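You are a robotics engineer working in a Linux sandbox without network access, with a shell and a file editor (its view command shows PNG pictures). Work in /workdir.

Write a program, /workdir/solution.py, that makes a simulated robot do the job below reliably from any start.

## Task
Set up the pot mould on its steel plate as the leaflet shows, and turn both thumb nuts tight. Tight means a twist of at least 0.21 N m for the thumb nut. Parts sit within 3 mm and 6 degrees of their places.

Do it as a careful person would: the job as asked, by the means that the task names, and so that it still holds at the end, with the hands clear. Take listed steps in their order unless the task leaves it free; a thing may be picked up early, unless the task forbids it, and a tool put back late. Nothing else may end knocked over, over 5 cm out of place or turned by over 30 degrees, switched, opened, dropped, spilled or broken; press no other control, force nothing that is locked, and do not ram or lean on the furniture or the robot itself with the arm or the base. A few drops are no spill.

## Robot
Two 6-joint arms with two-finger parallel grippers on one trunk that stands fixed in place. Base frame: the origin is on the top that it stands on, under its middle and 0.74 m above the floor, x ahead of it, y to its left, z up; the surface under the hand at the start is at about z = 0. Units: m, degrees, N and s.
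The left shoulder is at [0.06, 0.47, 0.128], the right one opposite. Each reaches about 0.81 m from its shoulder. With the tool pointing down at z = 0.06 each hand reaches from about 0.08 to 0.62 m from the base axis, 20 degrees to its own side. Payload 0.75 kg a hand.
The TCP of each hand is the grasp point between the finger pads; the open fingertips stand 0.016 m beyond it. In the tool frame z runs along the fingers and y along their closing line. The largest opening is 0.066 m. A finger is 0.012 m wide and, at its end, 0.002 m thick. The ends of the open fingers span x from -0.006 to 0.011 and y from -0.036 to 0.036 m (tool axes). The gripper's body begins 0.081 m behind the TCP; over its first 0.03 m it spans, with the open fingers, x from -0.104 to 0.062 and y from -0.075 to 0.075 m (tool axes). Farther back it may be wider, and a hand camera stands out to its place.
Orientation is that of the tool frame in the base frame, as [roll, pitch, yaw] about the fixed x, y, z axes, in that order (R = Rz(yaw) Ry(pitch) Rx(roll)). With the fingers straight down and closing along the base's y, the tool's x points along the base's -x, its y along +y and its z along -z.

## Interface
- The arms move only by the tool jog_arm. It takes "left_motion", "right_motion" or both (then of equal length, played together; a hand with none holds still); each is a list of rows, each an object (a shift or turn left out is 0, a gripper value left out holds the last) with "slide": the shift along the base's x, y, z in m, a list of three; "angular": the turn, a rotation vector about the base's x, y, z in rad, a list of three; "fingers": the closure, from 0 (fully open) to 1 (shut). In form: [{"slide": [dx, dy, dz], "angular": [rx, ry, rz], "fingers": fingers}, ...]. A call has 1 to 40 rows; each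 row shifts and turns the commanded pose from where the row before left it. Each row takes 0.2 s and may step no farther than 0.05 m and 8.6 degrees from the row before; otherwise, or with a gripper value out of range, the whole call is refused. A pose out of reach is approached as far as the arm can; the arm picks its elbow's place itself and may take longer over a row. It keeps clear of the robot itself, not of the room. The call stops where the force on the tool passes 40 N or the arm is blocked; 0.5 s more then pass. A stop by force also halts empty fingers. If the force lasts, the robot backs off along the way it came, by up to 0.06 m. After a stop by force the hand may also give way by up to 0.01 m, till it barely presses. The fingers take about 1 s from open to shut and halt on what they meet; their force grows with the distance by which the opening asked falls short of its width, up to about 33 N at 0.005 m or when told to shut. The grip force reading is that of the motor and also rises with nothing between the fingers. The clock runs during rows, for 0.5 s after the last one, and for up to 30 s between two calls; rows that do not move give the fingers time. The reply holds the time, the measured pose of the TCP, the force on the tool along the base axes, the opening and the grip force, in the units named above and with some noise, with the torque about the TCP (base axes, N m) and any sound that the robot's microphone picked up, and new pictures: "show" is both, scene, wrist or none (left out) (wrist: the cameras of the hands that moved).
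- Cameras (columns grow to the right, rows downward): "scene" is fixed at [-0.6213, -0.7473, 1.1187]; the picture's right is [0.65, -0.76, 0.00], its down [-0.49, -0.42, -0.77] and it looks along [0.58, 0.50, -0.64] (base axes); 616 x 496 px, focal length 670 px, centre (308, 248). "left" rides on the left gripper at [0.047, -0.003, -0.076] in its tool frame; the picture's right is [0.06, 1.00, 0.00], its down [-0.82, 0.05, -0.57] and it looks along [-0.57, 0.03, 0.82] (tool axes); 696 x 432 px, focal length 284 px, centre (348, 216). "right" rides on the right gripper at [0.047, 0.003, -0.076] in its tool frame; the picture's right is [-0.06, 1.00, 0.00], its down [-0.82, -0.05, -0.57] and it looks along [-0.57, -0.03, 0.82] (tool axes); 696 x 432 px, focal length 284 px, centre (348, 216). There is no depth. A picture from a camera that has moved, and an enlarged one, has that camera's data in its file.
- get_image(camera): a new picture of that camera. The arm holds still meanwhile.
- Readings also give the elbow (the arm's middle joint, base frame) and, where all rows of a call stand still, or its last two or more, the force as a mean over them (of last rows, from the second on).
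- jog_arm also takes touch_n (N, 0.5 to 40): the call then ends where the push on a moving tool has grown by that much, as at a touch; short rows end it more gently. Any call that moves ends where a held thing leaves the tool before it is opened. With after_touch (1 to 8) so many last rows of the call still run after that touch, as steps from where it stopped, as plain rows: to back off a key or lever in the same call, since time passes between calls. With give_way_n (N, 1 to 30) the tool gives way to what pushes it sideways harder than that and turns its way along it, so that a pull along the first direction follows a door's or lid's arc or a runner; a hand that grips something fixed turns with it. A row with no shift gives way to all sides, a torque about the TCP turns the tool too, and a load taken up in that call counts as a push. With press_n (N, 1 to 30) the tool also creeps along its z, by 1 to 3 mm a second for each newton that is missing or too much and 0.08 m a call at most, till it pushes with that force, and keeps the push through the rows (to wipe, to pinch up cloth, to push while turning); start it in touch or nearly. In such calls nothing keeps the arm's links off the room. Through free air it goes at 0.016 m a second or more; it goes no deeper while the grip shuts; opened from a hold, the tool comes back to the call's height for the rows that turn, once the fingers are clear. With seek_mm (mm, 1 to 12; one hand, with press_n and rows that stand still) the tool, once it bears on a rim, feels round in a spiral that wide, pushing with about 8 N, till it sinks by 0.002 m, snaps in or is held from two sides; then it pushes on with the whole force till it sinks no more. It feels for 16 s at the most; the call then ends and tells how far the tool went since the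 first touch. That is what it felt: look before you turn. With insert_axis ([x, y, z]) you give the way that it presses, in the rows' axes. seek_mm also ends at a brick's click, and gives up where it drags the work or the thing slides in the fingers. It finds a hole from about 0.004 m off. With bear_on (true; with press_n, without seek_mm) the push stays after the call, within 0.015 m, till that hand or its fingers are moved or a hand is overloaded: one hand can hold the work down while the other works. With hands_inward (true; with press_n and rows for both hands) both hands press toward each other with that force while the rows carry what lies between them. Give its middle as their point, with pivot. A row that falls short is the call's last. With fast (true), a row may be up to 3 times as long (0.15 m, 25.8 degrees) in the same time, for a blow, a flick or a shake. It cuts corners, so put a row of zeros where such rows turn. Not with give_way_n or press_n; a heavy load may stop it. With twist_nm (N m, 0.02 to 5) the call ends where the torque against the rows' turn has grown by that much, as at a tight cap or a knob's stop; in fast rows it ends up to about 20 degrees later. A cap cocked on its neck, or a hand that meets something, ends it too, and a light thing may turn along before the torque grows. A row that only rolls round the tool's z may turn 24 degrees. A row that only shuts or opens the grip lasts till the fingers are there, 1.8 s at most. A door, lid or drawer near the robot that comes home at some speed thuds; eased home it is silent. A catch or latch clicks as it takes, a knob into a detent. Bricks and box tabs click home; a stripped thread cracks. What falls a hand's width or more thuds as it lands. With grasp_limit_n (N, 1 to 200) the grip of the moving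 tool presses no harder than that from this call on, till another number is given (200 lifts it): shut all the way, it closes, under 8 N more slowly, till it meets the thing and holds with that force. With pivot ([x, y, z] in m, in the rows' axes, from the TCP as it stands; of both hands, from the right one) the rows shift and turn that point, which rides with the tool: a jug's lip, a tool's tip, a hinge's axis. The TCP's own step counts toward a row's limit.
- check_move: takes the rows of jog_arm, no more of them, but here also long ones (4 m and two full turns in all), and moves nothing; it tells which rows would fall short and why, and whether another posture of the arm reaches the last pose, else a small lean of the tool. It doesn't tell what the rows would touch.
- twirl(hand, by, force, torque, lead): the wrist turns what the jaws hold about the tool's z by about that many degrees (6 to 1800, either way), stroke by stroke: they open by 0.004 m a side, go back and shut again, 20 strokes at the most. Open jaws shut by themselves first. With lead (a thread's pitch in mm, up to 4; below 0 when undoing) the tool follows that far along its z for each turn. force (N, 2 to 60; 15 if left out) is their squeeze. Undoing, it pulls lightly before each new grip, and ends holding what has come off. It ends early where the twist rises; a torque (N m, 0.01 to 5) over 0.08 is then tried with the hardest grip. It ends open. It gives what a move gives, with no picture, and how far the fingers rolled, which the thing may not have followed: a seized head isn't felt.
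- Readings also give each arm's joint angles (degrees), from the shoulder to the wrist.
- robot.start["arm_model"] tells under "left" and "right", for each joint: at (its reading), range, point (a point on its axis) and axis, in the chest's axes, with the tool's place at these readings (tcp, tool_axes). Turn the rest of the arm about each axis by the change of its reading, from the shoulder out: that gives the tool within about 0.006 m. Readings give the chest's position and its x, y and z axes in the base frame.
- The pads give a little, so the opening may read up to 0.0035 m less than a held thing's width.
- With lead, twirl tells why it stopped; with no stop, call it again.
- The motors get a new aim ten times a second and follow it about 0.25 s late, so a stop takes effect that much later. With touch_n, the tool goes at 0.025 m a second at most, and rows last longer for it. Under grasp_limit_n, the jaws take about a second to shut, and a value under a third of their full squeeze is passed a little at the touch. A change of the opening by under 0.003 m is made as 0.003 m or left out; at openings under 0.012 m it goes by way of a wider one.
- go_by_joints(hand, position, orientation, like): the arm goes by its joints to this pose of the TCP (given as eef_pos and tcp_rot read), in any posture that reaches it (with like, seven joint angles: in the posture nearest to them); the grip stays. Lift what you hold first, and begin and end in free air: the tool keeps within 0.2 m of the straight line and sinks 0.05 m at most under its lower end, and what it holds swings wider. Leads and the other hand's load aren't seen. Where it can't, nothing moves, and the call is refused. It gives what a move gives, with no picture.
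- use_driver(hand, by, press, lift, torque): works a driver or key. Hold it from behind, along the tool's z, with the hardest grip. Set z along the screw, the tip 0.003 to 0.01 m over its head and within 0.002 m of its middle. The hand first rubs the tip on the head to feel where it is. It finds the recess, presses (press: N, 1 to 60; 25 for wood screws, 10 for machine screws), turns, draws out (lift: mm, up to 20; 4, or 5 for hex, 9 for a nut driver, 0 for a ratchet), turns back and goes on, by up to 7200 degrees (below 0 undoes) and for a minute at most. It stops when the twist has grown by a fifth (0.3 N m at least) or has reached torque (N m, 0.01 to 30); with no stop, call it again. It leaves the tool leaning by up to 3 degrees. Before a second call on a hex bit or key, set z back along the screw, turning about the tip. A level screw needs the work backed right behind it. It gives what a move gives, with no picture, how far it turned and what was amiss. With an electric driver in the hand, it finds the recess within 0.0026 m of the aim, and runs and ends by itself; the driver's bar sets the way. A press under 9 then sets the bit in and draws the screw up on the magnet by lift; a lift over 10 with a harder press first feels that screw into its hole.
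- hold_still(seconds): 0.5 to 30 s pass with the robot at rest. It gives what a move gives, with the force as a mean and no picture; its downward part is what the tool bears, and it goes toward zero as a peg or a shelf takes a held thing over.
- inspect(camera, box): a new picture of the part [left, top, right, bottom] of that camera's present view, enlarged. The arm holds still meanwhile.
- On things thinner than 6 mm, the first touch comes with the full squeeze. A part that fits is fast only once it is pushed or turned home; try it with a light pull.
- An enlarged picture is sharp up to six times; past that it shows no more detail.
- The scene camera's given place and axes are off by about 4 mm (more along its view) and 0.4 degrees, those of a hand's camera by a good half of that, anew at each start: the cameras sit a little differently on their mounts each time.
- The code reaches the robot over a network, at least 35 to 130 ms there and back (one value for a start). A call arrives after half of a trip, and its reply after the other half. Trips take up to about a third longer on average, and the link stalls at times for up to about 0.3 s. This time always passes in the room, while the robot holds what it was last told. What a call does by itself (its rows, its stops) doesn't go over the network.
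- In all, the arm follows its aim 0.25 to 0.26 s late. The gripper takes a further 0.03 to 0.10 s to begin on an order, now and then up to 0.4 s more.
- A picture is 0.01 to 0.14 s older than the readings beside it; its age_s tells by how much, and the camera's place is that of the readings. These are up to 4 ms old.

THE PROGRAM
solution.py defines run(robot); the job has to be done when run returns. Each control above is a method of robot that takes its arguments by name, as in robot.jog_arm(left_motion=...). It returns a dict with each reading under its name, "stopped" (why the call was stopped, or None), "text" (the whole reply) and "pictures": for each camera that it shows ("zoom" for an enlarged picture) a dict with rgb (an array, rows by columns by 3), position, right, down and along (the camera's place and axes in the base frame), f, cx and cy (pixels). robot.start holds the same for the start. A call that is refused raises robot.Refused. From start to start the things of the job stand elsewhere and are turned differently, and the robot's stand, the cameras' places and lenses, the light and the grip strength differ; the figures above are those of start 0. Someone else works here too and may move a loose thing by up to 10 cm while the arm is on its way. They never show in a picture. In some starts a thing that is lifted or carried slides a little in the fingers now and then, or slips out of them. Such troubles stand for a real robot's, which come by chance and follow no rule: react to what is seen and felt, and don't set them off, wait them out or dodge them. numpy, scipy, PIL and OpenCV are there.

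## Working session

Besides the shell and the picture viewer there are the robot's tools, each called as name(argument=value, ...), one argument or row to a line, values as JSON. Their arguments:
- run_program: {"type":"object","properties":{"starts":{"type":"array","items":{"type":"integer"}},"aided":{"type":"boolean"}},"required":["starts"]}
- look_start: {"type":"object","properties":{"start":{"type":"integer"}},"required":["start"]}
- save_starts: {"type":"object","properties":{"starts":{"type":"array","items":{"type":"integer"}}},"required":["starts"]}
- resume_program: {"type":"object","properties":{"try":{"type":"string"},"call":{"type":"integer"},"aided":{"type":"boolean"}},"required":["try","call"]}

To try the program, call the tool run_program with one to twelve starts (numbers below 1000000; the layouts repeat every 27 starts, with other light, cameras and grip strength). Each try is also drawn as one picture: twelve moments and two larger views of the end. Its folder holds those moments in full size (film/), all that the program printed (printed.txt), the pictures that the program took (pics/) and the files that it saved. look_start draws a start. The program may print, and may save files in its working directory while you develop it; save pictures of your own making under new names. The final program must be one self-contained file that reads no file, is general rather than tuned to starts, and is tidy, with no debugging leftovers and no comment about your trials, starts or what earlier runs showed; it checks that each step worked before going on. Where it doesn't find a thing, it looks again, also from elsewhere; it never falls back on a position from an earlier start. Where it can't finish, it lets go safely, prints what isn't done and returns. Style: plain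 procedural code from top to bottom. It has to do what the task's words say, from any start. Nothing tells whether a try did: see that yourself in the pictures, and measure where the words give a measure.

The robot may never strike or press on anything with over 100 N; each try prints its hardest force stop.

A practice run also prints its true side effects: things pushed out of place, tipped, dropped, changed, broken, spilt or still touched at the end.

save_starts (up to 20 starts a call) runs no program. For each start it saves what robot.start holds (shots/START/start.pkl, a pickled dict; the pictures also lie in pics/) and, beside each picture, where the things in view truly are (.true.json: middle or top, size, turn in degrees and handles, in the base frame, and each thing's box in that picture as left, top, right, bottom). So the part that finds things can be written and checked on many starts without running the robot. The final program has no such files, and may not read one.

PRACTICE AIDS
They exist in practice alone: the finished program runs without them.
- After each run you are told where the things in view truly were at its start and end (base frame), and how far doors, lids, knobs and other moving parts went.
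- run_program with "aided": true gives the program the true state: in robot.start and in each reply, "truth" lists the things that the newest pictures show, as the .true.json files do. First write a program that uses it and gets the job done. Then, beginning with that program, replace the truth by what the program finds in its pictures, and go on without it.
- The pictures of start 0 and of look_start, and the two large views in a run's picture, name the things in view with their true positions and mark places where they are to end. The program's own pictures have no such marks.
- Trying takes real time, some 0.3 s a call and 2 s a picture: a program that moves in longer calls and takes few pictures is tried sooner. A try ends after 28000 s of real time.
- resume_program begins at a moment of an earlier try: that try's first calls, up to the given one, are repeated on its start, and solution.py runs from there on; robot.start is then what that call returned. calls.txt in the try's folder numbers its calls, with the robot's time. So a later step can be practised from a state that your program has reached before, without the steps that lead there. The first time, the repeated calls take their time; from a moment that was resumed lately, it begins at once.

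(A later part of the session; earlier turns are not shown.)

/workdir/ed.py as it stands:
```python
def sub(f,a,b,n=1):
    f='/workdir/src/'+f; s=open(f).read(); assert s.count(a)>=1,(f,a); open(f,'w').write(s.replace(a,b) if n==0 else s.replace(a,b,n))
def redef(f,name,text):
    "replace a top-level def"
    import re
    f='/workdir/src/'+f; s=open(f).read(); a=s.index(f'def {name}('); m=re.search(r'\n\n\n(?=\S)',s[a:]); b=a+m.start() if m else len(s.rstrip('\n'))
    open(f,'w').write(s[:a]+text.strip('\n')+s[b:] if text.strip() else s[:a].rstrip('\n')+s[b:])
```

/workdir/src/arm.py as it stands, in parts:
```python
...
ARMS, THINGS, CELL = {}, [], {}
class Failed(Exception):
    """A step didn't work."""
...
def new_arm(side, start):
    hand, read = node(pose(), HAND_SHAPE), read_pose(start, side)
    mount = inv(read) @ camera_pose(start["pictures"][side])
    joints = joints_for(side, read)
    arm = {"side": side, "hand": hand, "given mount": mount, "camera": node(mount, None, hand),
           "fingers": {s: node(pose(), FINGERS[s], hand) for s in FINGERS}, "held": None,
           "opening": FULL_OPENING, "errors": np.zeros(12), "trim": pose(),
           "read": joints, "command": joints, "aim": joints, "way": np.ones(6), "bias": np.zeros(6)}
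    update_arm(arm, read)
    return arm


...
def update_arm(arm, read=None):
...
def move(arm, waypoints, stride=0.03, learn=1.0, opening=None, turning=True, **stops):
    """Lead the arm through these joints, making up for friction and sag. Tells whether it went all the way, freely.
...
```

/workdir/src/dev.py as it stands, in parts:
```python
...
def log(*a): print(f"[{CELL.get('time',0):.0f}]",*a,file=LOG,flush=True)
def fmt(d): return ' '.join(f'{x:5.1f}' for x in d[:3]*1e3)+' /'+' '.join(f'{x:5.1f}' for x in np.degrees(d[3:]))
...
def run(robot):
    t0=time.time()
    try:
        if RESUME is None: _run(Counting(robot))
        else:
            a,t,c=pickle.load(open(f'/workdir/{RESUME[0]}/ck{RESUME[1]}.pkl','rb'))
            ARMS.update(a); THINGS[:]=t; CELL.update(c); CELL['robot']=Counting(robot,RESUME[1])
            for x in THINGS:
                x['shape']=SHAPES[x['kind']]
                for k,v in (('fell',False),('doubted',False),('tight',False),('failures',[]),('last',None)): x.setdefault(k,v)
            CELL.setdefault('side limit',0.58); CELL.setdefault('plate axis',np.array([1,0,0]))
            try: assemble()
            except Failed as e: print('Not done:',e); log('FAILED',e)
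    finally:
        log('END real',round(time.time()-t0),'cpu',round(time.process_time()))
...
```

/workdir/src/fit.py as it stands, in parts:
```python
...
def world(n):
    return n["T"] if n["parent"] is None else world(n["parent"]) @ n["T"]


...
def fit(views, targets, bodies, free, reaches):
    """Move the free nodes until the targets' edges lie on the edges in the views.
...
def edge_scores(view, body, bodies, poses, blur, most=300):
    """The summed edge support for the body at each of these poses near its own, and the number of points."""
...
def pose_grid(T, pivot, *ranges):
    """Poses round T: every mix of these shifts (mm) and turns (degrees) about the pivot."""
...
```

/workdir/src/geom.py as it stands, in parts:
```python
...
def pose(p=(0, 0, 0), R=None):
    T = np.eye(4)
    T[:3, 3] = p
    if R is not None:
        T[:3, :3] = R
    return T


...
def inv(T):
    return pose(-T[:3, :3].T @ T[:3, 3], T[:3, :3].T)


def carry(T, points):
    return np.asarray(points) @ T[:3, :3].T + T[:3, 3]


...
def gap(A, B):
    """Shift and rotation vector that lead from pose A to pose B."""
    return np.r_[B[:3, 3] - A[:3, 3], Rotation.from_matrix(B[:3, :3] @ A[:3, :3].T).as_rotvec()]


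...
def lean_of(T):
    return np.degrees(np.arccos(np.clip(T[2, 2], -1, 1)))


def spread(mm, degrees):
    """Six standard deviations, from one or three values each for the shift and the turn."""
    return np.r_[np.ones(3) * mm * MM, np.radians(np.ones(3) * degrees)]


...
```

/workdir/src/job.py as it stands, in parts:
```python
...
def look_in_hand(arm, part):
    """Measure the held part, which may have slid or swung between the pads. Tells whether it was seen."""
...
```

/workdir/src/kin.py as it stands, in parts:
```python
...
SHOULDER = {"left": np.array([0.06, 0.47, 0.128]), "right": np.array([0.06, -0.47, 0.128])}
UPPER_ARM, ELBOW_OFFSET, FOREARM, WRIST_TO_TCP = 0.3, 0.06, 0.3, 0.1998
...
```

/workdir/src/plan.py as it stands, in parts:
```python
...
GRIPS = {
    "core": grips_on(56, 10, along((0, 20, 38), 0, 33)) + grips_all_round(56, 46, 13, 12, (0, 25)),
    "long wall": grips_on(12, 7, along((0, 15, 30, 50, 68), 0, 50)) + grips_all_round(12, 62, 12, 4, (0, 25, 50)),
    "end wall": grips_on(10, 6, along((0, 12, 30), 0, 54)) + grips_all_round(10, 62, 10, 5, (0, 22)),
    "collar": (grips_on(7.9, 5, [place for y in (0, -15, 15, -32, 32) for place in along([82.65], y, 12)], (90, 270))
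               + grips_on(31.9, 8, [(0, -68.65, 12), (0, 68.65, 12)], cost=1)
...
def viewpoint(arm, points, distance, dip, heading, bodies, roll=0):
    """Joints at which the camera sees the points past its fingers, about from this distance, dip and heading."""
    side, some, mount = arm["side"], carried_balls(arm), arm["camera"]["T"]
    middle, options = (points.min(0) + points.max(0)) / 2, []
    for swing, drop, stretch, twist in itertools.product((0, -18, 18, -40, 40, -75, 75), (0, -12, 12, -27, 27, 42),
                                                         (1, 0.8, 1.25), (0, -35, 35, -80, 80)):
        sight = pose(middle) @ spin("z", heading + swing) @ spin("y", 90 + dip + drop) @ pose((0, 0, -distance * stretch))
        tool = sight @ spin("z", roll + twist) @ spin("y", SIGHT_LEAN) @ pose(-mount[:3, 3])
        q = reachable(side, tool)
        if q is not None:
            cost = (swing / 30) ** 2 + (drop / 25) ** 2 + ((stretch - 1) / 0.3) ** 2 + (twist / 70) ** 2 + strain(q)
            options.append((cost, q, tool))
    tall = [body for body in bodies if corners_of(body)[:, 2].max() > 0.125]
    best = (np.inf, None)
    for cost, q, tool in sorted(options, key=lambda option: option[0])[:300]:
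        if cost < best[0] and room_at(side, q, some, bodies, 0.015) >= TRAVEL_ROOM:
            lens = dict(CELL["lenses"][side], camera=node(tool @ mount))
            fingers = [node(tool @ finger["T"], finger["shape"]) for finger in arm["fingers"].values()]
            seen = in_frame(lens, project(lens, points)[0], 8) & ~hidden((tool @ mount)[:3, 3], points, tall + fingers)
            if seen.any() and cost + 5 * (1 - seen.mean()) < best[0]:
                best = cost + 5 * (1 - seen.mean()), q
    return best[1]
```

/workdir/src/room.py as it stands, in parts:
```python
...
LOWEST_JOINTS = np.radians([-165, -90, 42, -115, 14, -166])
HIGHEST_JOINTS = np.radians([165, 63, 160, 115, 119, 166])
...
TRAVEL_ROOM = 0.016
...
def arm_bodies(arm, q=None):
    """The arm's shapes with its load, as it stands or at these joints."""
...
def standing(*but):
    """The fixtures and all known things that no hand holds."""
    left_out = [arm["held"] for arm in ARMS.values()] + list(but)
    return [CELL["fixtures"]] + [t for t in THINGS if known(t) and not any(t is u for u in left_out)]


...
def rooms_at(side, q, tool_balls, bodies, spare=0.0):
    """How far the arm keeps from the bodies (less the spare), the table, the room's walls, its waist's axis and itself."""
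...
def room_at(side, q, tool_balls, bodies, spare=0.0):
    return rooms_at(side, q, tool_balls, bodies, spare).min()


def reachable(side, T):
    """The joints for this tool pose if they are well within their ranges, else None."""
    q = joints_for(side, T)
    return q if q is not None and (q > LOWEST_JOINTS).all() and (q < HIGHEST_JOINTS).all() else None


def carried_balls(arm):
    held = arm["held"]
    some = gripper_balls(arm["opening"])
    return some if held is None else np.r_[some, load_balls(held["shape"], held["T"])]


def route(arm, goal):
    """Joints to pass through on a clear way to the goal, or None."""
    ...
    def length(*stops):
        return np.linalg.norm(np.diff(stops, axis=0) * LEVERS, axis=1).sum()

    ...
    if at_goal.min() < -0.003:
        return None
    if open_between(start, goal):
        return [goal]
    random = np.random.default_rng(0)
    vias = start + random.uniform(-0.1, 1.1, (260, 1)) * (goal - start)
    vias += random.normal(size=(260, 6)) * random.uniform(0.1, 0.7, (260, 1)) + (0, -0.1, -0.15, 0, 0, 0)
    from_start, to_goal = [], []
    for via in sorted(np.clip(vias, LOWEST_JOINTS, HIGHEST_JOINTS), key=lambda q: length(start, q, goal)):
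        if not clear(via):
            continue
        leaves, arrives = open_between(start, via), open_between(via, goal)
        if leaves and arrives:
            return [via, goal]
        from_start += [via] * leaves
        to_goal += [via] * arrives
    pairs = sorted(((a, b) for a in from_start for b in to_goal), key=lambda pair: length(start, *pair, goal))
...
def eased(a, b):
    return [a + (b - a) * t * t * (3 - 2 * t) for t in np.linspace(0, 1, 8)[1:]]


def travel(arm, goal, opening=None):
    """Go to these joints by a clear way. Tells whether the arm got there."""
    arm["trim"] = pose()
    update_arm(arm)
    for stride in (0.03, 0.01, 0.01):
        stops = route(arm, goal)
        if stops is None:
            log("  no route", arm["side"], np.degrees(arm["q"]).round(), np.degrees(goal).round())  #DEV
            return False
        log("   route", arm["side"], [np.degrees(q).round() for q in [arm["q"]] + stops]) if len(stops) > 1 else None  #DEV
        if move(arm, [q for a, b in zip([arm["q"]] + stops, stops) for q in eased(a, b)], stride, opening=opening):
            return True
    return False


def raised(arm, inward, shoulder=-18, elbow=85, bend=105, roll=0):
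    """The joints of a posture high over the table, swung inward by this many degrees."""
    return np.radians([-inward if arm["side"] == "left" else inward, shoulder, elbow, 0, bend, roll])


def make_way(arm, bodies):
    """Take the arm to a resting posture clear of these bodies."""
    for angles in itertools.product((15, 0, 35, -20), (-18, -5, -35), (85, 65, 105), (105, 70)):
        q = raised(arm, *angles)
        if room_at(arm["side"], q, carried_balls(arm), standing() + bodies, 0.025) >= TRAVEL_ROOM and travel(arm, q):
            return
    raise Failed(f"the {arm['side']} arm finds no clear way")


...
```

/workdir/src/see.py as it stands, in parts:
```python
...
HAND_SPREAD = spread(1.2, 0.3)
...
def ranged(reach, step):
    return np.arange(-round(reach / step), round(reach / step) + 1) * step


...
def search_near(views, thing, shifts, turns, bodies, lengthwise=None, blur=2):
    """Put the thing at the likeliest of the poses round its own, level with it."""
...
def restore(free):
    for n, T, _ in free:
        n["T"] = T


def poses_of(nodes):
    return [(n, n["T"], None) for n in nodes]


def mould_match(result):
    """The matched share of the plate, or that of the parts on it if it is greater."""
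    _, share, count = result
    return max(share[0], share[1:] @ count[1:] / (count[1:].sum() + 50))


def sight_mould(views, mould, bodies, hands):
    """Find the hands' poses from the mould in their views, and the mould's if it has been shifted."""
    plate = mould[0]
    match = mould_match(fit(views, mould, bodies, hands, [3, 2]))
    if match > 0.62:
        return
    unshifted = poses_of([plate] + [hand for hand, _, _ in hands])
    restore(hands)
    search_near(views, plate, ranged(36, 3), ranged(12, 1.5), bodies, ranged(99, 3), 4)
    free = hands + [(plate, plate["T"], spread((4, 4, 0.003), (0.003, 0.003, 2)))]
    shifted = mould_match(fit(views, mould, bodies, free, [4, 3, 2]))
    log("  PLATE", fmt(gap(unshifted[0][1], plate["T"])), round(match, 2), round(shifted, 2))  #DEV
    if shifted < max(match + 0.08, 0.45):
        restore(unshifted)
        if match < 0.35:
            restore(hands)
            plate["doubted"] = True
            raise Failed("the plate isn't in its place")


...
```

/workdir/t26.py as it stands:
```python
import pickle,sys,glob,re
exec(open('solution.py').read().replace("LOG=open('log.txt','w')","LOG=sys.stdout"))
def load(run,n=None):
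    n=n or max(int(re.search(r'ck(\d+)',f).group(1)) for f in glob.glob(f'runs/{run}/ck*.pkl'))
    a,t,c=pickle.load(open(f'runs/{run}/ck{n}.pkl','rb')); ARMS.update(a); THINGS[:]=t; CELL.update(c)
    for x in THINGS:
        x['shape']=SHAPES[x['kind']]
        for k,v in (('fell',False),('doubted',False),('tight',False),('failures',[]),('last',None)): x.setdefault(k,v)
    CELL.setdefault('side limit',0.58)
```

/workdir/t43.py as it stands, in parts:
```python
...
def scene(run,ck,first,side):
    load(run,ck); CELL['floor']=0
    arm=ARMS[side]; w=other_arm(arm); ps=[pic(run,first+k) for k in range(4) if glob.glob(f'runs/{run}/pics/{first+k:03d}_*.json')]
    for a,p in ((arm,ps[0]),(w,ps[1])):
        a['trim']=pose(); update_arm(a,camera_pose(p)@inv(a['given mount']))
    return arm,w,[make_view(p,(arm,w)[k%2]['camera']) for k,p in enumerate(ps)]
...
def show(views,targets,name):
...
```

View /workdir/v/a.png

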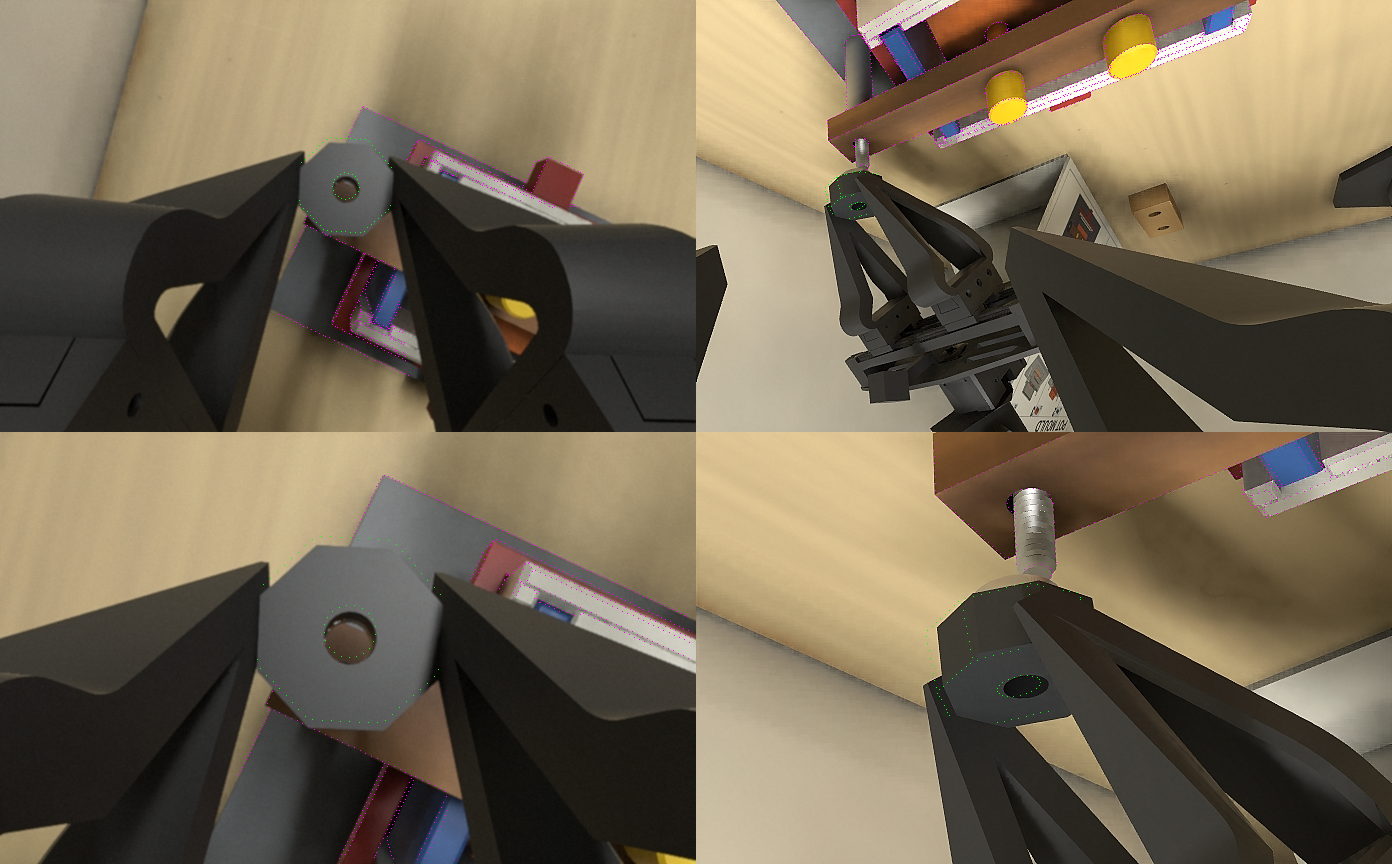

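```bash
cd /workdir && python3 - <<'E'
from ed import *
redef('see.py','sight_mould','''def sight_hand(view, mould, bodies, hand):
    """Find the hand's pose from the mould in its view. Where the match is poor, also try the hand turned about its wrist."""
    read, results = hand["T"], []
    turns = pose_grid(pose(), carry(read, (0, 0, -WRIST_TO_TCP)), [0], [0], [0], *[ranged(2.1, 0.35)] * 3)
    for searching in (False, True):
        hand["T"] = read
        if searching:
            scores = sum(edge_scores(view, thing, bodies, turns @ world(thing), 2, 60)[0] for thing in mould)
            hand["T"] = inv(turns[scores.argmax()]) @ read
        _, share, count = fit([view], mould, bodies, [(hand, hand["T"], HAND_SPREAD)], [3, 2])
        results.append((share @ count / (count.sum() + 1) - 0.04 * searching, hand["T"], share * count, count))
        if results[0][0] > 0.78 or count.sum() < 150:
            break
    _, hand["T"], matched, count = max(results, key=lambda result: result[0])
    if len(results) > 1: log("    hand", [(round(r[0], 2), fmt(gap(read, r[1]))) for r in results], count.sum())  #DEV
    return matched, count


def sight_mould(views, mould, bodies, hands):
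    """Find the hands' poses from the mould in their views, and the mould's if it has been shifted."""
    plate = mould[0]
    match = mould_match(*np.sum([sight_hand(view, mould, bodies, hand) for view, (hand, _, _) in zip(views, hands)], 0))
    if match > 0.62:
        return
    unshifted = poses_of([plate] + [hand for hand, _, _ in hands])
    restore(hands)
    search_near(views, plate, ranged(36, 3), ranged(12, 1.5), bodies, ranged(99, 3), 4)
    free = hands + [(plate, plate["T"], spread((4, 4, 0.003), (0.003, 0.003, 2)))]
    _, share, count = fit(views, mould, bodies, free, [4, 3, 2])
    shifted = mould_match(share * count, count)
    log("  PLATE", fmt(gap(unshifted[0][1], plate["T"])), round(match, 2), round(shifted, 2))  #DEV
    if shifted < max(match + 0.08, 0.45):
        restore(unshifted)
        if match < 0.35:
            restore(hands)
            plate["doubted"] = True
            raise Failed("the plate isn't in its place")
''')
redef('see.py','mould_match','''def mould_match(matched, count):
    """The matched share of the plate's edge points, or that of the parts on it if it is greater."""
    return max(matched[0] / max(count[0], 1), matched[1:].sum() / (count[1:].sum() + 50))
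''')
sub('plan.py','''        q = reachable(side, tool)
        if q is not None:
            cost = (swing''','''        q = reachable(side, tool)
        behind_mast = tool[0, 3] < 0.05 and abs(tool[1, 3] - SHOULDER[side][1]) > 0.38
        if q is not None and not behind_mast:
            cost = (swing''')
sub('room.py','''    for via in sorted(np.clip(vias, LOWEST_JOINTS, HIGHEST_JOINTS), key=lambda q: length(start, q, goal)):''','''    for via in sorted([*np.clip(vias, LOWEST_JOINTS, HIGHEST_JOINTS), *arm["trail"]], key=lambda q: length(start, q, goal)):''')
sub('room.py','''        if move(arm, [q for a, b in zip([arm["q"]] + stops, stops) for q in eased(a, b)], stride, opening=opening):''','''        stops.insert(0, arm["q"])
        arm["trail"] = arm["trail"][-6:] + stops[:-1]
        if move(arm, [q for a, b in zip(stops, stops[1:]) for q in eased(a, b)], stride, opening=opening):''')
redef('room.py','make_way','''def make_way(arm, bodies):
    """Take the arm to a resting posture clear of these bodies."""
    postures = (raised(arm, *angles) for angles in itertools.product((15, 0, 35, -20), (-18, -5, -35), (85, 65, 105), (105, 70)))
    clear = [q for q in postures if room_at(arm["side"], q, carried_balls(arm), standing() + bodies, 0.025) >= TRAVEL_ROOM]
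    if not any(travel(arm, q) for q in clear[:3] + clear[3::7]):
        raise Failed(f"the {arm['side']} arm finds no clear way")
''')
sub('arm.py','''"way": np.ones(6), "bias": np.zeros(6)}''','''"way": np.ones(6), "bias": np.zeros(6), "trail": []}''')
sub('dev.py','''            CELL.setdefault('side limit',0.58);''','''            for a in ARMS.values(): a.setdefault('trail',[])
            CELL.setdefault('side limit',0.58);''')
E
grep -n "mould_match" src/*.py; sed -i "s/    CELL.setdefault('side limit',0.58)/    CELL.setdefault('side limit',0.58); [x.setdefault('trail',[]) for x in ARMS.values()]/" t26.py; ./build.sh dev; cat > t45.py <<'E'
exec(open('t43.py').read().split("if __name__")[0])
for first in (705,713,719,727):
    arm,w,views=scene('043_start83',661,first,'left')
    part=arm['held']; Tn=part['T']
    g=min([g for g in GRIPS['nut'] if abs(180-lean_of(g['T'])-36)<1],key=lambda g:np.linalg.norm(gap(inv(g['T']),part['T'])*(1,1,1,.1,.1,.1))); part['T']=inv(g['T'])
    it=iter(views*5); snap=lambda *a:next(it); t0=time.time()
    look_in_hand(arm,part); print(round(time.time()-t0,1))
    if first==713: show(views,[part]+[CELL['plate']]+[t for t in THINGS if t['parent'] is CELL['plate']],'v/a.png')
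E
python3 t45.py | cut -c1-220; grep -n "route right\|CK" runs/043_start83/log.txt | awk -F'[][]' '$2>1640 && $2<1750' | cut -c1-260
```

```text
src/see.py:182:def mould_match(matched, count):
src/see.py:208:    match = mould_match(*np.sum([sight_hand(view, mould, bodies, hand) for view, (hand, _, _) in zip(views, hands)], 0))
src/see.py:216:    shifted = mould_match(share * count, count)
[1293]     hand [(np.float64(0.48), ' -0.9   0.5   1.0 / -0.8  -0.2   0.8'), (np.float64(0.54), ' -1.7  -2.5  -0.2 / -0.1  -0.3   0.4')] 571.0
[1293]     hand [(np.float64(0.75), ' -3.4  -0.4  -1.4 / -0.1  -0.6  -0.6'), (np.float64(0.75), ' -3.4  -0.1  -1.2 / -0.2  -0.6  -0.6')] 1130.0
[1293]   work nut  -0.7  -0.1  -0.4 /  0.5   1.5   0.4 hand  -2.1  -3.9   0.9 /  0.3  -0.5   0.5 [0.95 0.95] [0.82 0.67 0.69 0.66 0.58 0.98 0.56 0.71 0.86 0.68 0.  ] [294. 334. 407.  36.  29. 254. 282. 537. 395.  63.  72
3.5
[1293]     hand [(np.float64(0.48), ' -1.0   0.2   1.0 / -0.7  -0.2   0.9'), (np.float64(0.56), ' -1.6  -2.8  -0.2 /  0.2  -0.3   0.4')] 594.0
[1293]     hand [(np.float64(0.74), ' -3.1  -0.4  -1.5 / -0.1  -0.6  -0.7'), (np.float64(0.73), ' -3.0  -0.1  -1.2 / -0.2  -0.6  -0.7')] 1090.0
[1293]   work nut  -0.7  -0.1  -0.4 /  0.6   1.2   0.4 hand  -2.1  -3.0   0.1 /  0.2  -0.5   0.4 [0.97 0.97] [0.9  0.68 0.71 0.63 0.64 0.98 0.64 0.78 0.77 0.56 0.  ] [294. 331. 351.  24.  27. 239. 402. 570. 408.  62.  72
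3.6
[1293]     hand [(np.float64(0.5), ' -1.2   0.1   1.2 / -0.6  -0.2   1.0'), (np.float64(0.61), ' -1.7  -3.7   0.4 /  0.5  -0.2   0.6')] 438.0
[1293]     hand [(np.float64(0.75), ' -3.1  -0.3  -1.4 / -0.1  -0.6  -0.7'), (np.float64(0.74), ' -3.2  -0.1  -1.3 / -0.2  -0.6  -0.7')] 1095.0
[1293]   work nut  -0.8   0.0  -0.3 /  0.2   1.2   0.2 hand  -2.5  -3.4   0.4 /  0.4  -0.6   0.5 [0.93 0.94] [0.91 0.7  0.68 0.79 0.65 0.98 0.58 0.76 0.77 0.57 0.  ] [296. 337. 307.  25.  28. 187. 323. 453. 176.  61.  72
3.6
[1293]     hand [(np.float64(0.48), ' -1.3  -0.1   1.3 / -0.5  -0.2   1.0'), (np.float64(0.65), ' -1.7  -3.7   0.5 /  0.6  -0.2   0.7')] 420.0
[1293]     hand [(np.float64(0.73), ' -5.2  -0.4   0.2 / -0.3  -0.3  -0.3'), (np.float64(0.69), ' -5.8  -0.3   0.4 / -0.3  -0.4  -0.4')] 2126.0
[1293]   work nut  -0.9   0.2  -0.7 / -0.3   0.3  -0.3 hand  -2.1  -3.8   0.7 /  0.5  -0.4   0.5 [0.94 0.93] [0.88 0.75 0.94 0.69 0.67 1.   0.54 0.6  0.9  0.57 0.  ] [148. 564. 606.  34.  77. 231. 367. 582. 562.  49.  58
3.4
708:[1643] SETBACK the nut has slid too far in the fingers
709:[1643] CK 836
712:[1647]    route right [array([ 32., -16., 117.,  33.,  43., -51.]), array([137., -11., 110.,  -9.,  52.,  38.]), array([125.,  34.,  82., -66.,  56., 101.])]
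726:[1688] CK 867
728:[1688]   no route right [123.  35.  82. -59.  56.  94.] [ 31. -14. 116.  36.  46. -54.]
729:[1699]   no route right [123.  35.  82. -59.  56.  94.] [ 31. -14. 116.  36.  46. -54.]
730:[1707]   no route right [123.  35.  82. -59.  56.  94.] [ 15. -18.  85.   0. 105.   0.]
731:[1707]   no route right [123.  35.  82. -59.  56.  94.] [ 15. -18.  85.   0.  70.   0.]
732:[1707]   no route right [123.  35.  82. -59.  56.  94.] [ 15. -18.  65.   0. 105.   0.]
733:[1707]   no route right [123.  35.  82. -59.  56.  94.] [ 15. -18.  65.   0.  70.   0.]
734:[1707]   no route right [123.  35.  82. -59.  56.  94.] [ 15. -18. 105.   0. 105.   0.]
735:[1707]   no route right [123.  35.  82. -59.  56.  94.] [ 15. -18. 105.   0.  70.   0.]
736:[1707]   no route right [123.  35.  82. -59.  56.  94.] [ 15.  -5.  85.   0. 105.   0.]
737:[1707]   no route right [123.  35.  82. -59.  56.  94.] [15. -5. 85.  0. 70.  0.]
738:[1707]   no route right [123.  35.  82. -59.  56.  94.] [ 15.  -5.  65.   0. 105.   0.]
739:[1707]   no route right [123.  35.  82. -59.  56.  94.] [15. -5. 65.  0. 70.  0.]
740:[1707]   no route right [123.  35.  82. -59.  56.  94.] [ 15.  -5. 105.   0. 105.   0.]
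741:[1707]   no route right [123.  35.  82. -59.  56.  94.] [ 15.  -5. 105.   0.  70.   0.]
742:[1707]   no route right [123.  35.  82. -59.  56.  94.] [ 15. -35.  85.   0. 105.   0.]
743:[1707]   no route right [123.  35.  82. -59.  56.  94.] [ 15. -35.  85.   0.  70.   0.]
744:[1707]   no route right [123.  35.  82. -59.  56.  94.] [ 15. -35. 105.   0. 105.   0.]
745:[1707]   no route right [123.  35.  82. -59.  56.  94.] [ 15. -35. 105.   0.  70.   0.]
746:[1707]   no route right [123.  35.  82. -59.  56.  94.] [  0. -18.  85.   0. 105.   0.]
747:[1707]   no route right [123.  35.  82. -59.  56.  94.] [  0. -18.  85.   0.  70.   0.]
748:[1707]   no route right [123.  35.  82. -59.  56.  94.] [  0. -18.  65.   0. 105.   0.]
749:[1707]   no route right [123.  35.  82. -59.  56.  94.] [  0. -18.  65.   0.  70.   0.]
750:[1707]   no route right [123.  35.  82. -59.  56.  94.] [  0. -18. 105.   0. 105.   0.]
751:[1707]   no route right [123.  35.  82. -59.  56.  94.] [  0. -18. 105.   0.  70.   0.]
752:[1707]   no route right [123.  35.  82. -59.  56.  94.] [  0.  -5.  85.   0. 105.   0.]
753:[1707]   no route right [123.  35.  82. -59.  56.  94.] [ 0. -5. 85.  0. 70.  0.]
754:[1707]   no route right [123.  35.  82. -59.  56.  94.] [  0.  -5.  65.   0. 105.   0.]
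755:[1707]   no route right [123.  35.  82. -59.  56.  94.] [ 0. -5. 65.  0. 70.  0.]
756:[1707]   no route right [123.  35.  82. -59.  56.  94.] [  0.  -5. 105.   0. 105.   0.]
757:[1707]   no route right [123.  35.  82. -59.  56.  94.] [  0.  -5. 105.   0.  70.   0.]
758:[1707]   no route right [123.  35.  82. -59.  56.  94.] [  0. -35.  85.   0. 105.   0.]
759:[1707]   no route right [123.  35.  82. -59.  56.  94.] [  0. -35.  85.   0.  70.   0.]
760:[1707]   no route right [123.  35.  82. -59.  56.  94.] [  0. -35. 105.   0. 105.   0.]
761:[1707]   no route right [123.  35.  82. -59.  56.  94.] [  0. -35. 105.   0.  70.   0.]
762:[1707]   no route right [123.  35.  82. -59.  56.  94.] [ 35. -18.  85.   0. 105.   0.]
763:[1707]   no route right [123.  35.  82. -59.  56.  94.] [ 35. -18.  85.   0.  70.   0.]
764:[1707]   no route right [123.  35.  82. -59.  56.  94.] [ 35. -18.  65.   0. 105.   0.]
765:[1707]   no route right [123.  35.  82. -59.  56.  94.] [ 35. -18.  65.   0.  70.   0.]
766:[1707]   no route right [123.  35.  82. -59.  56.  94.] [ 35. -18. 105.   0. 105.   0.]
767:[1707]   no route right [123.  35.  82. -59.  56.  94.] [ 35. -18. 105.   0.  70.   0.]
768:[1707]   no route right [123.  35.  82. -59.  56.  94.] [ 35.  -5.  85.   0. 105.   0.]
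769:[1707]   no route right [123.  35.  82. -59.  56.  94.] [35. -5. 85.  0. 70.  0.]
770:[1707]   no route right [123.  35.  82. -59.  56.  94.] [ 35.  -5.  65.   0. 105.   0.]
771:[1707]   no route right [123.  35.  82. -59.  56.  94.] [35. -5. 65.  0. 70.  0.]
772:[1707]   no route right [123.  35.  82. -59.  56.  94.] [ 35.  -5. 105.   0. 105.   0.]
773:[1707]   no route right [123.  35.  82. -59.  56.  94.] [ 35.  -5. 105.   0.  70.   0.]
774:[1707]   no route right [123.  35.  82. -59.  56.  94.] [ 35. -35.  85.   0. 105.   0.]
775:[1707]   no route right [123.  35.  82. -59.  56.  94.] [ 35. -35.  85.   0.  70.   0.]
776:[1707]   no route right [123.  35.  82. -59.  56.  94.] [ 35. -35. 105.   0. 105.   0.]
777:[1707]   no route right [123.  35.  82. -59.  56.  94.] [ 35. -35. 105.   0.  70.   0.]
778:[1707]   no route right [123.  35.  82. -59.  56.  94.] [-20. -18.  85.   0. 105.   0.]
779:[1707]   no route right [123.  35.  82. -59.  56.  94.] [-20. -18.  85.   0.  70.   0.]
780:[1707]   no route right [123.  35.  82. -59.  56.  94.] [-20. -18.  65.   0. 105.   0.]
781:[1707]   no route right [123.  35.  82. -59.  56.  94.] [-20. -18.  65.   0.  70.   0.]
782:[1707]   no route right [123.  35.  82. -59.  56.  94.] [-20. -18. 105.   0. 105.   0.]
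783:[1707]   no route right [123.  35.  82. -59.  56.  94.] [-20. -18. 105.   0.  70.   0.]
784:[1707]   no route right [123.  35.  82. -59.  56.  94.] [-20.  -5.  85.   0. 105.   0.]
785:[1707]   no route right [123.  35.  82. -59.  56.  94.] [-20.  -5.  85.   0.  70.   0.]
786:[1707]   no route right [123.  35.  82. -59.  56.  94.] [-20.  -5.  65.   0. 105.   0.]
787:[1707]   no route right [123.  35.  82. -59.  56.  94.] [-20.  -5.  65.   0.  70.   0.]
788:[1707]   no route right [123.  35.  82. -59.  56.  94.] [-20.  -5. 105.   0. 105.   0.]
789:[1707]   no route right [123.  35.  82. -59.  56.  94.] [-20.  -5. 105.   0.  70.   0.]
790:[1707]   no route right [123.  35.  82. -59.  56.  94.] [-20. -35.  85.   0. 105.   0.]
791:[1707]   no route right [123.  35.  82. -59.  56.  94.] [-20. -35.  85.   0.  70.   0.]
792:[1707]   no route right [123.  35.  82. -59.  56.  94.] [-20. -35. 105.   0. 105.   0.]
793:[1707]   no route right [123.  35.  82. -59.  56.  94.] [-20. -35. 105.   0.  70.   0.]
794:[1707] SETBACK the right arm finds no clear way
795:[1707] CK 869
796:[1744] CK 872
798:[1744]   no route right [124.  32.  76. -57.  61.  87.] [ 31. -14. 116.  36.  46. -54.]
```

```bash
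cd /workdir && cat > t46.py <<'E'
exec(open('t26.py').read())
import time
load('043_start83',867); CELL['floor']=0
arm=ARMS['right']; arm['trim']=pose(); update_arm(arm)
print(np.degrees(arm['q']).round(), rooms_at('right',arm['q'],carried_balls(arm),standing()+arm_bodies(ARMS['left'])).round(3))
for trail in ([],[np.radians([32,-16,117,33,43,-51]),np.radians([137,-11,110,-9,52,38])]):
  arm['trail']=trail
  for goal in (np.radians([31,-14,116,36,46,-54]),raised(arm,15),raised(arm,0,-5)):
    t0=time.time(); r=route(arm,goal); print(None if r is None else np.degrees(r).round().tolist(),round(time.time()-t0,1))
E
python3 t46.py
```

```text
[123.  35.  82. -59.  56.  94.] [0.029 0.18  0.499 0.412 0.022]
None 4.5
None 4.5
None 4.9
[[137.0, -11.0, 110.0, -9.0, 52.0, 38.0], [31.0, -14.0, 116.0, 36.0, 46.0, -54.0]] 3.9
[[137.0, -11.0, 110.0, -9.0, 52.0, 38.0], [15.0, -18.0, 85.0, 0.0, 105.0, 0.0]] 5.5
[[137.0, -11.0, 110.0, -9.0, 52.0, 38.0], [0.0, -5.0, 85.0, 0.0, 105.0, 0.0]] 5.6
```

run_program(
  starts=[90,91,92,104,105,106,107,110],
)

```text
start 90: the program ran to its end; ended at 3025 s after 1418 calls; force stops 0; side effects: none; picture: runs/044_start90/film.png
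truly, at the start (base frame, m): mould plate middle [0.297, -0.001, 0.051], turned -90.0 degrees; mould core middle [0.02, -0.18, 0.023], turned 13.0 degrees; long wall middle [-0.005, 0.171, 0.031], turned 149.0 degrees; end wall middle [0.315, 0.28, 0.031], turned -78.0 degrees; long wall middle [0.214, 0.261, 0.031], turned -69.0 degrees; end wall middle [0.272, 0.224, 0.031], turned -92.0 degrees; collar middle [0.359, -0.27, 0.006], turned 16.0 degrees; clamp bar middle [0.157, 0.048, 0.007], turned 89.0 degrees; drain pin middle [0.365, 0.18, 0.03], turned -49.0 degrees; drain pin middle [0.135, 0.249, 0.03], turned -136.0 degrees; thumb nut middle [0.248, 0.437, 0.009], turned 42.0 degrees; thumb nut middle [0.452, -0.121, 0.009], turned -42.0 degrees; leaflet middle [0.51, 0.311, 0.133], turned -92.0 degrees; pin holder middle [0.368, 0.355, 0.011], turned -90.0 degrees
truly, at the end (base frame, m): mould plate middle [0.298, 0.0, 0.051], turned -90.0 degrees; mould core middle [0.298, 0.0, 0.033], turned -90.0 degrees; long wall middle [0.346, 0.0, 0.041], turned 90.0 degrees; end wall middle [0.298, 0.066, 0.041], turned 0.0 degrees; long wall middle [0.25, 0.0, 0.041], turned -90.0 degrees; end wall middle [0.298, -0.066, 0.041], turned 180.0 degrees; collar middle [0.299, 0.0, 0.046], turned 90.0 degrees; clamp bar middle [0.297, 0.001, 0.079], turned 90.0 degrees; drain pin middle [0.298, 0.026, 0.074], turned -71.0 degrees; drain pin middle [0.298, -0.026, 0.074], turned 143.0 degrees; thumb nut middle [0.298, 0.108, 0.095], turned -21.0 degrees; thumb nut middle [0.297, -0.108, 0.095], turned -64.0 degrees; leaflet middle [0.51, 0.311, 0.133], turned -92.0 degrees; pin holder middle [0.368, 0.355, 0.011], turned -90.0 degrees
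The mould is set up and both nuts are tight.

start 91: the program ran to its end; ended at 2251 s after 1030 calls; force stops 0; side effects: none; picture: runs/044_start91/film.png
truly, at the start (base frame, m): mould plate middle [0.343, -0.048, 0.051], turned -78.0 degrees; mould core middle [0.125, -0.183, 0.023], turned -1.0 degrees; long wall middle [0.217, 0.275, 0.031], turned -92.0 degrees; end wall middle [0.297, 0.309, 0.031], turned -96.0 degrees; long wall middle [0.124, 0.139, 0.031], turned -4.0 degrees; end wall middle [0.447, 0.16, 0.031], turned -88.0 degrees; collar middle [0.414, -0.339, 0.006], turned 104.0 degrees; clamp bar middle [0.208, -0.05, 0.007], turned -90.0 degrees; drain pin middle [0.355, 0.441, 0.03], turned 163.0 degrees; drain pin middle [0.115, 0.259, 0.03], turned 125.0 degrees; thumb nut middle [0.321, 0.192, 0.009], turned 69.0 degrees; thumb nut middle [0.515, 0.005, 0.009], turned 82.0 degrees; pin holder middle [0.418, 0.305, 0.011], turned -90.0 degrees; leaflet middle [0.594, 0.25, 0.133], turned -90.0 degrees
truly, at the end (base frame, m): mould plate middle [0.343, -0.048, 0.051], turned -78.0 degrees; mould core middle [0.343, -0.047, 0.033], turned -78.0 degrees; long wall middle [0.39, -0.038, 0.041], turned 102.0 degrees; end wall middle [0.329, 0.017, 0.041], turned -169.0 degrees; long wall middle [0.296, -0.057, 0.041], turned -78.0 degrees; end wall middle [0.356, -0.113, 0.041], turned -169.0 degrees; collar middle [0.343, -0.048, 0.046], turned 102.0 degrees; clamp bar middle [0.344, -0.047, 0.079], turned -78.0 degrees; drain pin middle [0.338, -0.022, 0.074], turned 106.0 degrees; drain pin middle [0.349, -0.072, 0.074], turned 29.0 degrees; thumb nut middle [0.321, 0.058, 0.095], turned 38.0 degrees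; thumb nut middle [0.365, -0.154, 0.095], turned 37.0 degrees; pin holder middle [0.418, 0.305, 0.011], turned -90.0 degrees; leaflet middle [0.594, 0.25, 0.133], turned -90.0 degrees
The mould is set up and both nuts are tight.

start 92: the program ran to its end; ended at 1810 s after 845 calls; force stops 0; side effects: none; picture: runs/044_start92/film.png
truly, at the start (base frame, m): mould plate middle [0.277, 0.006, 0.051], turned -92.0 degrees; mould core middle [0.021, -0.242, 0.023], turned 112.0 degrees; long wall middle [0.049, 0.252, 0.031], turned 159.0 degrees; end wall middle [0.267, 0.332, 0.031], turned -105.0 degrees; long wall middle [0.193, 0.291, 0.031], turned -87.0 degrees; end wall middle [0.395, 0.102, 0.031], turned -87.0 degrees; collar middle [0.437, -0.304, 0.006], turned -173.0 degrees; clamp bar middle [0.146, -0.018, 0.007], turned -97.0 degrees; drain pin middle [0.264, 0.2, 0.03], turned 138.0 degrees; drain pin middle [0.443, -0.04, 0.03], turned 81.0 degrees; thumb nut middle [0.373, 0.206, 0.009], turned -10.0 degrees; thumb nut middle [0.494, -0.067, 0.009], turned -25.0 degrees; leaflet middle [0.541, 0.234, 0.133], turned -90.0 degrees; pin holder middle [0.368, 0.355, 0.011], turned -90.0 degrees
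truly, at the end (base frame, m): mould plate middle [0.277, 0.006, 0.051], turned -92.0 degrees; mould core middle [0.277, 0.007, 0.033], turned 88.0 degrees; long wall middle [0.229, 0.008, 0.041], turned -92.0 degrees; end wall middle [0.28, 0.072, 0.041], turned 178.0 degrees; long wall middle [0.325, 0.005, 0.041], turned 88.0 degrees; end wall middle [0.275, -0.06, 0.041], turned -2.0 degrees; collar middle [0.277, 0.006, 0.046], turned 88.0 degrees; clamp bar middle [0.277, 0.007, 0.079], turned -92.0 degrees; drain pin middle [0.278, 0.033, 0.074], turned 119.0 degrees; drain pin middle [0.276, -0.019, 0.074], turned 77.0 degrees; thumb nut middle [0.281, 0.114, 0.095], turned -71.0 degrees; thumb nut middle [0.273, -0.102, 0.095], turned -36.0 degrees; pin holder middle [0.368, 0.355, 0.011], turned -90.0 degrees; leaflet middle [0.541, 0.234, 0.133], turned -90.0 degrees
The mould is set up and both nuts are tight.

start 104: the program ran to its end; ended at 2489 s after 1093 calls; force stops 0; side effects: none; picture: runs/044_start104/film.png
truly, at the start (base frame, m): mould plate middle [0.306, -0.01, 0.051], turned -112.0 degrees; mould core middle [0.027, -0.143, 0.023], turned -72.0 degrees; long wall middle [0.272, 0.477, 0.031], turned -155.0 degrees; end wall middle [0.289, 0.372, 0.031], turned -99.0 degrees; long wall middle [0.231, 0.304, 0.031], turned 99.0 degrees; end wall middle [0.406, 0.221, 0.031], turned -96.0 degrees; collar middle [0.324, -0.361, 0.006], turned -120.0 degrees; clamp bar middle [0.136, 0.092, 0.007], turned 98.0 degrees; drain pin middle [0.055, 0.263, 0.03], turned -97.0 degrees; drain pin middle [0.417, 0.355, 0.03], turned -71.0 degrees; thumb nut middle [0.316, 0.266, 0.009], turned -62.0 degrees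; thumb nut middle [0.307, 0.188, 0.009], turned -174.0 degrees; pin holder middle [0.368, 0.355, 0.011], turned -90.0 degrees; leaflet middle [0.544, 0.3, 0.133], turned -90.0 degrees
truly, at the end (base frame, m): mould plate middle [0.306, -0.01, 0.051], turned -112.0 degrees; mould core middle [0.305, -0.01, 0.033], turned -112.0 degrees; long wall middle [0.262, 0.007, 0.041], turned -112.0 degrees; end wall middle [0.331, 0.051, 0.041], turned 159.0 degrees; long wall middle [0.35, -0.028, 0.041], turned 68.0 degrees; end wall middle [0.281, -0.072, 0.041], turned 159.0 degrees; collar middle [0.305, -0.01, 0.046], turned 68.0 degrees; clamp bar middle [0.305, -0.011, 0.079], turned 68.0 degrees; drain pin middle [0.295, -0.035, 0.074], turned 13.0 degrees; drain pin middle [0.315, 0.014, 0.074], turned -107.0 degrees; thumb nut middle [0.346, 0.09, 0.095], turned -85.0 degrees; thumb nut middle [0.265, -0.11, 0.095], turned 136.0 degrees; pin holder middle [0.368, 0.355, 0.011], turned -90.0 degrees; leaflet middle [0.544, 0.3, 0.133], turned -90.0 degrees
The mould is set up and both nuts are tight.

start 105: the program ran to its end; ended at 2000 s after 958 calls; force stops 0; side effects: none; picture: runs/044_start105/film.png
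truly, at the start (base frame, m): mould plate middle [0.388, -0.025, 0.051], turned -90.0 degrees; mould core middle [0.217, -0.23, 0.023], turned -133.0 degrees; long wall middle [0.114, 0.331, 0.031], turned -156.0 degrees; end wall middle [0.416, 0.262, 0.031], turned -95.0 degrees; long wall middle [0.249, 0.279, 0.031], turned -74.0 degrees; end wall middle [0.469, 0.209, 0.031], turned -99.0 degrees; collar middle [0.528, -0.305, 0.006], turned -125.0 degrees; clamp bar middle [0.259, 0.032, 0.007], turned 82.0 degrees; drain pin middle [0.34, 0.246, 0.03], turned -107.0 degrees; drain pin middle [0.508, 0.059, 0.03], turned -7.0 degrees; thumb nut middle [0.417, 0.464, 0.009], turned -156.0 degrees; thumb nut middle [0.513, -0.074, 0.009], turned -130.0 degrees; pin holder middle [0.468, 0.355, 0.011], turned -90.0 degrees; leaflet middle [0.651, 0.274, 0.133], turned -90.0 degrees
truly, at the end (base frame, m): mould plate middle [0.388, -0.025, 0.051], turned -90.0 degrees; mould core middle [0.389, -0.024, 0.033], turned -90.0 degrees; long wall middle [0.436, -0.025, 0.041], turned 89.0 degrees; end wall middle [0.388, -0.09, 0.041], turned 180.0 degrees; long wall middle [0.341, -0.024, 0.041], turned -91.0 degrees; end wall middle [0.389, 0.041, 0.041], turned 179.0 degrees; collar middle [0.388, -0.025, 0.046], turned -91.0 degrees; clamp bar middle [0.389, -0.025, 0.079], turned 90.0 degrees; drain pin middle [0.39, 0.001, 0.074], turned -119.0 degrees; drain pin middle [0.389, -0.051, 0.074], turned -23.0 degrees; thumb nut middle [0.389, 0.083, 0.095], turned 113.0 degrees; thumb nut middle [0.388, -0.133, 0.095], turned -157.0 degrees; pin holder middle [0.468, 0.355, 0.011], turned -90.0 degrees; leaflet middle [0.651, 0.274, 0.133], turned -90.0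 degrees
The mould is set up and both nuts are tight.

start 106: the program ran to its end; ended at 1560 s after 745 calls; force stops 0; side effects: none; picture: runs/044_start106/film.png
truly, at the start (base frame, m): mould plate middle [0.288, 0.0, 0.051], turned -90.0 degrees; mould core middle [0.165, -0.259, 0.023], turned -120.0 degrees; long wall middle [0.006, 0.223, 0.031], turned 33.0 degrees; end wall middle [0.309, 0.25, 0.031], turned -84.0 degrees; long wall middle [0.398, 0.205, 0.031], turned 94.0 degrees; end wall middle [0.255, 0.212, 0.031], turned -102.0 degrees; collar middle [0.365, -0.318, 0.006], turned 89.0 degrees; clamp bar middle [0.153, -0.03, 0.007], turned 85.0 degrees; drain pin middle [0.315, 0.425, 0.03], turned 152.0 degrees; drain pin middle [0.191, 0.258, 0.03], turned -92.0 degrees; thumb nut middle [0.162, 0.183, 0.009], turned -166.0 degrees; thumb nut middle [0.427, 0.013, 0.009], turned 48.0 degrees; leaflet middle [0.544, 0.3, 0.133], turned -90.0 degrees; pin holder middle [0.368, 0.355, 0.011], turned -90.0 degrees
truly, at the end (base frame, m): mould plate middle [0.288, 0.0, 0.051], turned -90.0 degrees; mould core middle [0.288, 0.001, 0.033], turned -90.0 degrees; long wall middle [0.24, 0.0, 0.041], turned -90.0 degrees; end wall middle [0.289, 0.067, 0.041], turned 0.0 degrees; long wall middle [0.336, 0.0, 0.041], turned 90.0 degrees; end wall middle [0.288, -0.066, 0.041], turned 0.0 degrees; collar middle [0.288, 0.0, 0.046], turned 90.0 degrees; clamp bar middle [0.288, 0.001, 0.079], turned 90.0 degrees; drain pin middle [0.289, 0.027, 0.074], turned 88.0 degrees; drain pin middle [0.289, -0.025, 0.074], turned -10.0 degrees; thumb nut middle [0.288, 0.108, 0.095], turned 162.0 degrees; thumb nut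 middle [0.288, -0.108, 0.095], turned 22.0 degrees; pin holder middle [0.368, 0.355, 0.011], turned -90.0 degrees; leaflet middle [0.544, 0.3, 0.133], turned -90.0 degrees
The mould is set up and both nuts are tight.

start 107: the program ran to its end; ended at 1802 s after 864 calls; force stops 0; side effects: none; picture: runs/044_start107/film.png
truly, at the start (base frame, m): mould plate middle [0.324, -0.057, 0.051], turned -90.0 degrees; mould core middle [0.175, -0.301, 0.023], turned 39.0 degrees; long wall middle [0.079, 0.185, 0.031], turned 89.0 degrees; end wall middle [0.446, 0.178, 0.031], turned -107.0 degrees; long wall middle [0.259, 0.169, 0.031], turned -101.0 degrees; end wall middle [0.372, 0.177, 0.031], turned -113.0 degrees; collar middle [0.446, -0.333, 0.006], turned 100.0 degrees; clamp bar middle [0.172, 0.004, 0.007], turned -85.0 degrees; drain pin middle [0.477, -0.026, 0.03], turned -76.0 degrees; drain pin middle [0.162, 0.314, 0.03], turned 51.0 degrees; thumb nut middle [0.524, -0.006, 0.009], turned -83.0 degrees; thumb nut middle [0.269, 0.309, 0.009], turned -3.0 degrees; pin holder middle [0.418, 0.305, 0.011], turned -90.0 degrees; leaflet middle [0.585, 0.314, 0.133], turned -90.0 degrees
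truly, at the end (base frame, m): mould plate middle [0.324, -0.056, 0.051], turned -90.0 degrees; mould core middle [0.324, -0.057, 0.033], turned 90.0 degrees; long wall middle [0.372, -0.057, 0.041], turned 90.0 degrees; end wall middle [0.323, -0.122, 0.041], turned 180.0 degrees; long wall middle [0.276, -0.056, 0.041], turned -90.0 degrees; end wall middle [0.324, 0.01, 0.041], turned 180.0 degrees; collar middle [0.324, -0.056, 0.046], turned 90.0 degrees; clamp bar middle [0.324, -0.057, 0.079], turned -90.0 degrees; drain pin middle [0.324, -0.031, 0.074], turned -55.0 degrees; drain pin middle [0.324, -0.083, 0.074], turned 171.0 degrees; thumb nut middle [0.323, -0.164, 0.095], turned -111.0 degrees; thumb nut middle [0.325, 0.052, 0.095], turned -81.0 degrees; pin holder middle [0.418, 0.305, 0.011], turned -90.0 degrees; leaflet middle [0.585, 0.314, 0.133], turned -90.0 degrees
The mould is set up and both nuts are tight.

start 110: the program ran to its end; ended at 1990 s after 902 calls; force stops 0; side effects: none; picture: runs/044_start110/film.png
truly, at the start (base frame, m): mould plate middle [0.301, -0.048, 0.051], turned -12.0 degrees; mould core middle [0.016, -0.145, 0.023], turned -101.0 degrees; long wall middle [0.128, 0.236, 0.031], turned -86.0 degrees; end wall middle [0.25, 0.327, 0.031], turned -113.0 degrees; long wall middle [0.188, 0.285, 0.031], turned -94.0 degrees; end wall middle [0.307, 0.17, 0.031], turned -65.0 degrees; collar middle [0.342, -0.278, 0.006], turned 0.0 degrees; clamp bar middle [0.094, 0.001, 0.007], turned -91.0 degrees; drain pin middle [0.282, 0.449, 0.03], turned 83.0 degrees; drain pin middle [0.076, 0.258, 0.03], turned -101.0 degrees; thumb nut middle [0.152, 0.103, 0.009], turned -162.0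 degrees; thumb nut middle [-0.048, 0.211, 0.009], turned 172.0 degrees; leaflet middle [0.467, 0.371, 0.133], turned -94.0 degrees; pin holder middle [0.318, 0.355, 0.011], turned -90.0 degrees
truly, at the end (base frame, m): mould plate middle [0.3, -0.05, 0.051], turned -12.0 degrees; mould core middle [0.3, -0.049, 0.033], turned 168.0 degrees; long wall middle [0.31, -0.003, 0.041], turned 168.0 degrees; end wall middle [0.365, -0.064, 0.041], turned -102.0 degrees; long wall middle [0.29, -0.097, 0.041], turned -12.0 degrees; end wall middle [0.236, -0.037, 0.041], turned -102.0 degrees; collar middle [0.3, -0.05, 0.046], turned -12.0 degrees; clamp bar middle [0.3, -0.05, 0.079], turned -12.0 degrees; drain pin middle [0.274, -0.044, 0.074], turned 15.0 degrees; drain pin middle [0.325, -0.055, 0.074], turned 44.0 degrees; thumb nut middle [0.405, -0.072, 0.095], turned 149.0 degrees; thumb nut middle [0.194, -0.028, 0.095], turned -167.0 degrees; leaflet middle [0.467, 0.371, 0.133], turned -94.0 degrees; pin holder middle [0.318, 0.355, 0.011], turned -90.0 degrees
The mould is set up and both nuts are tight.
```

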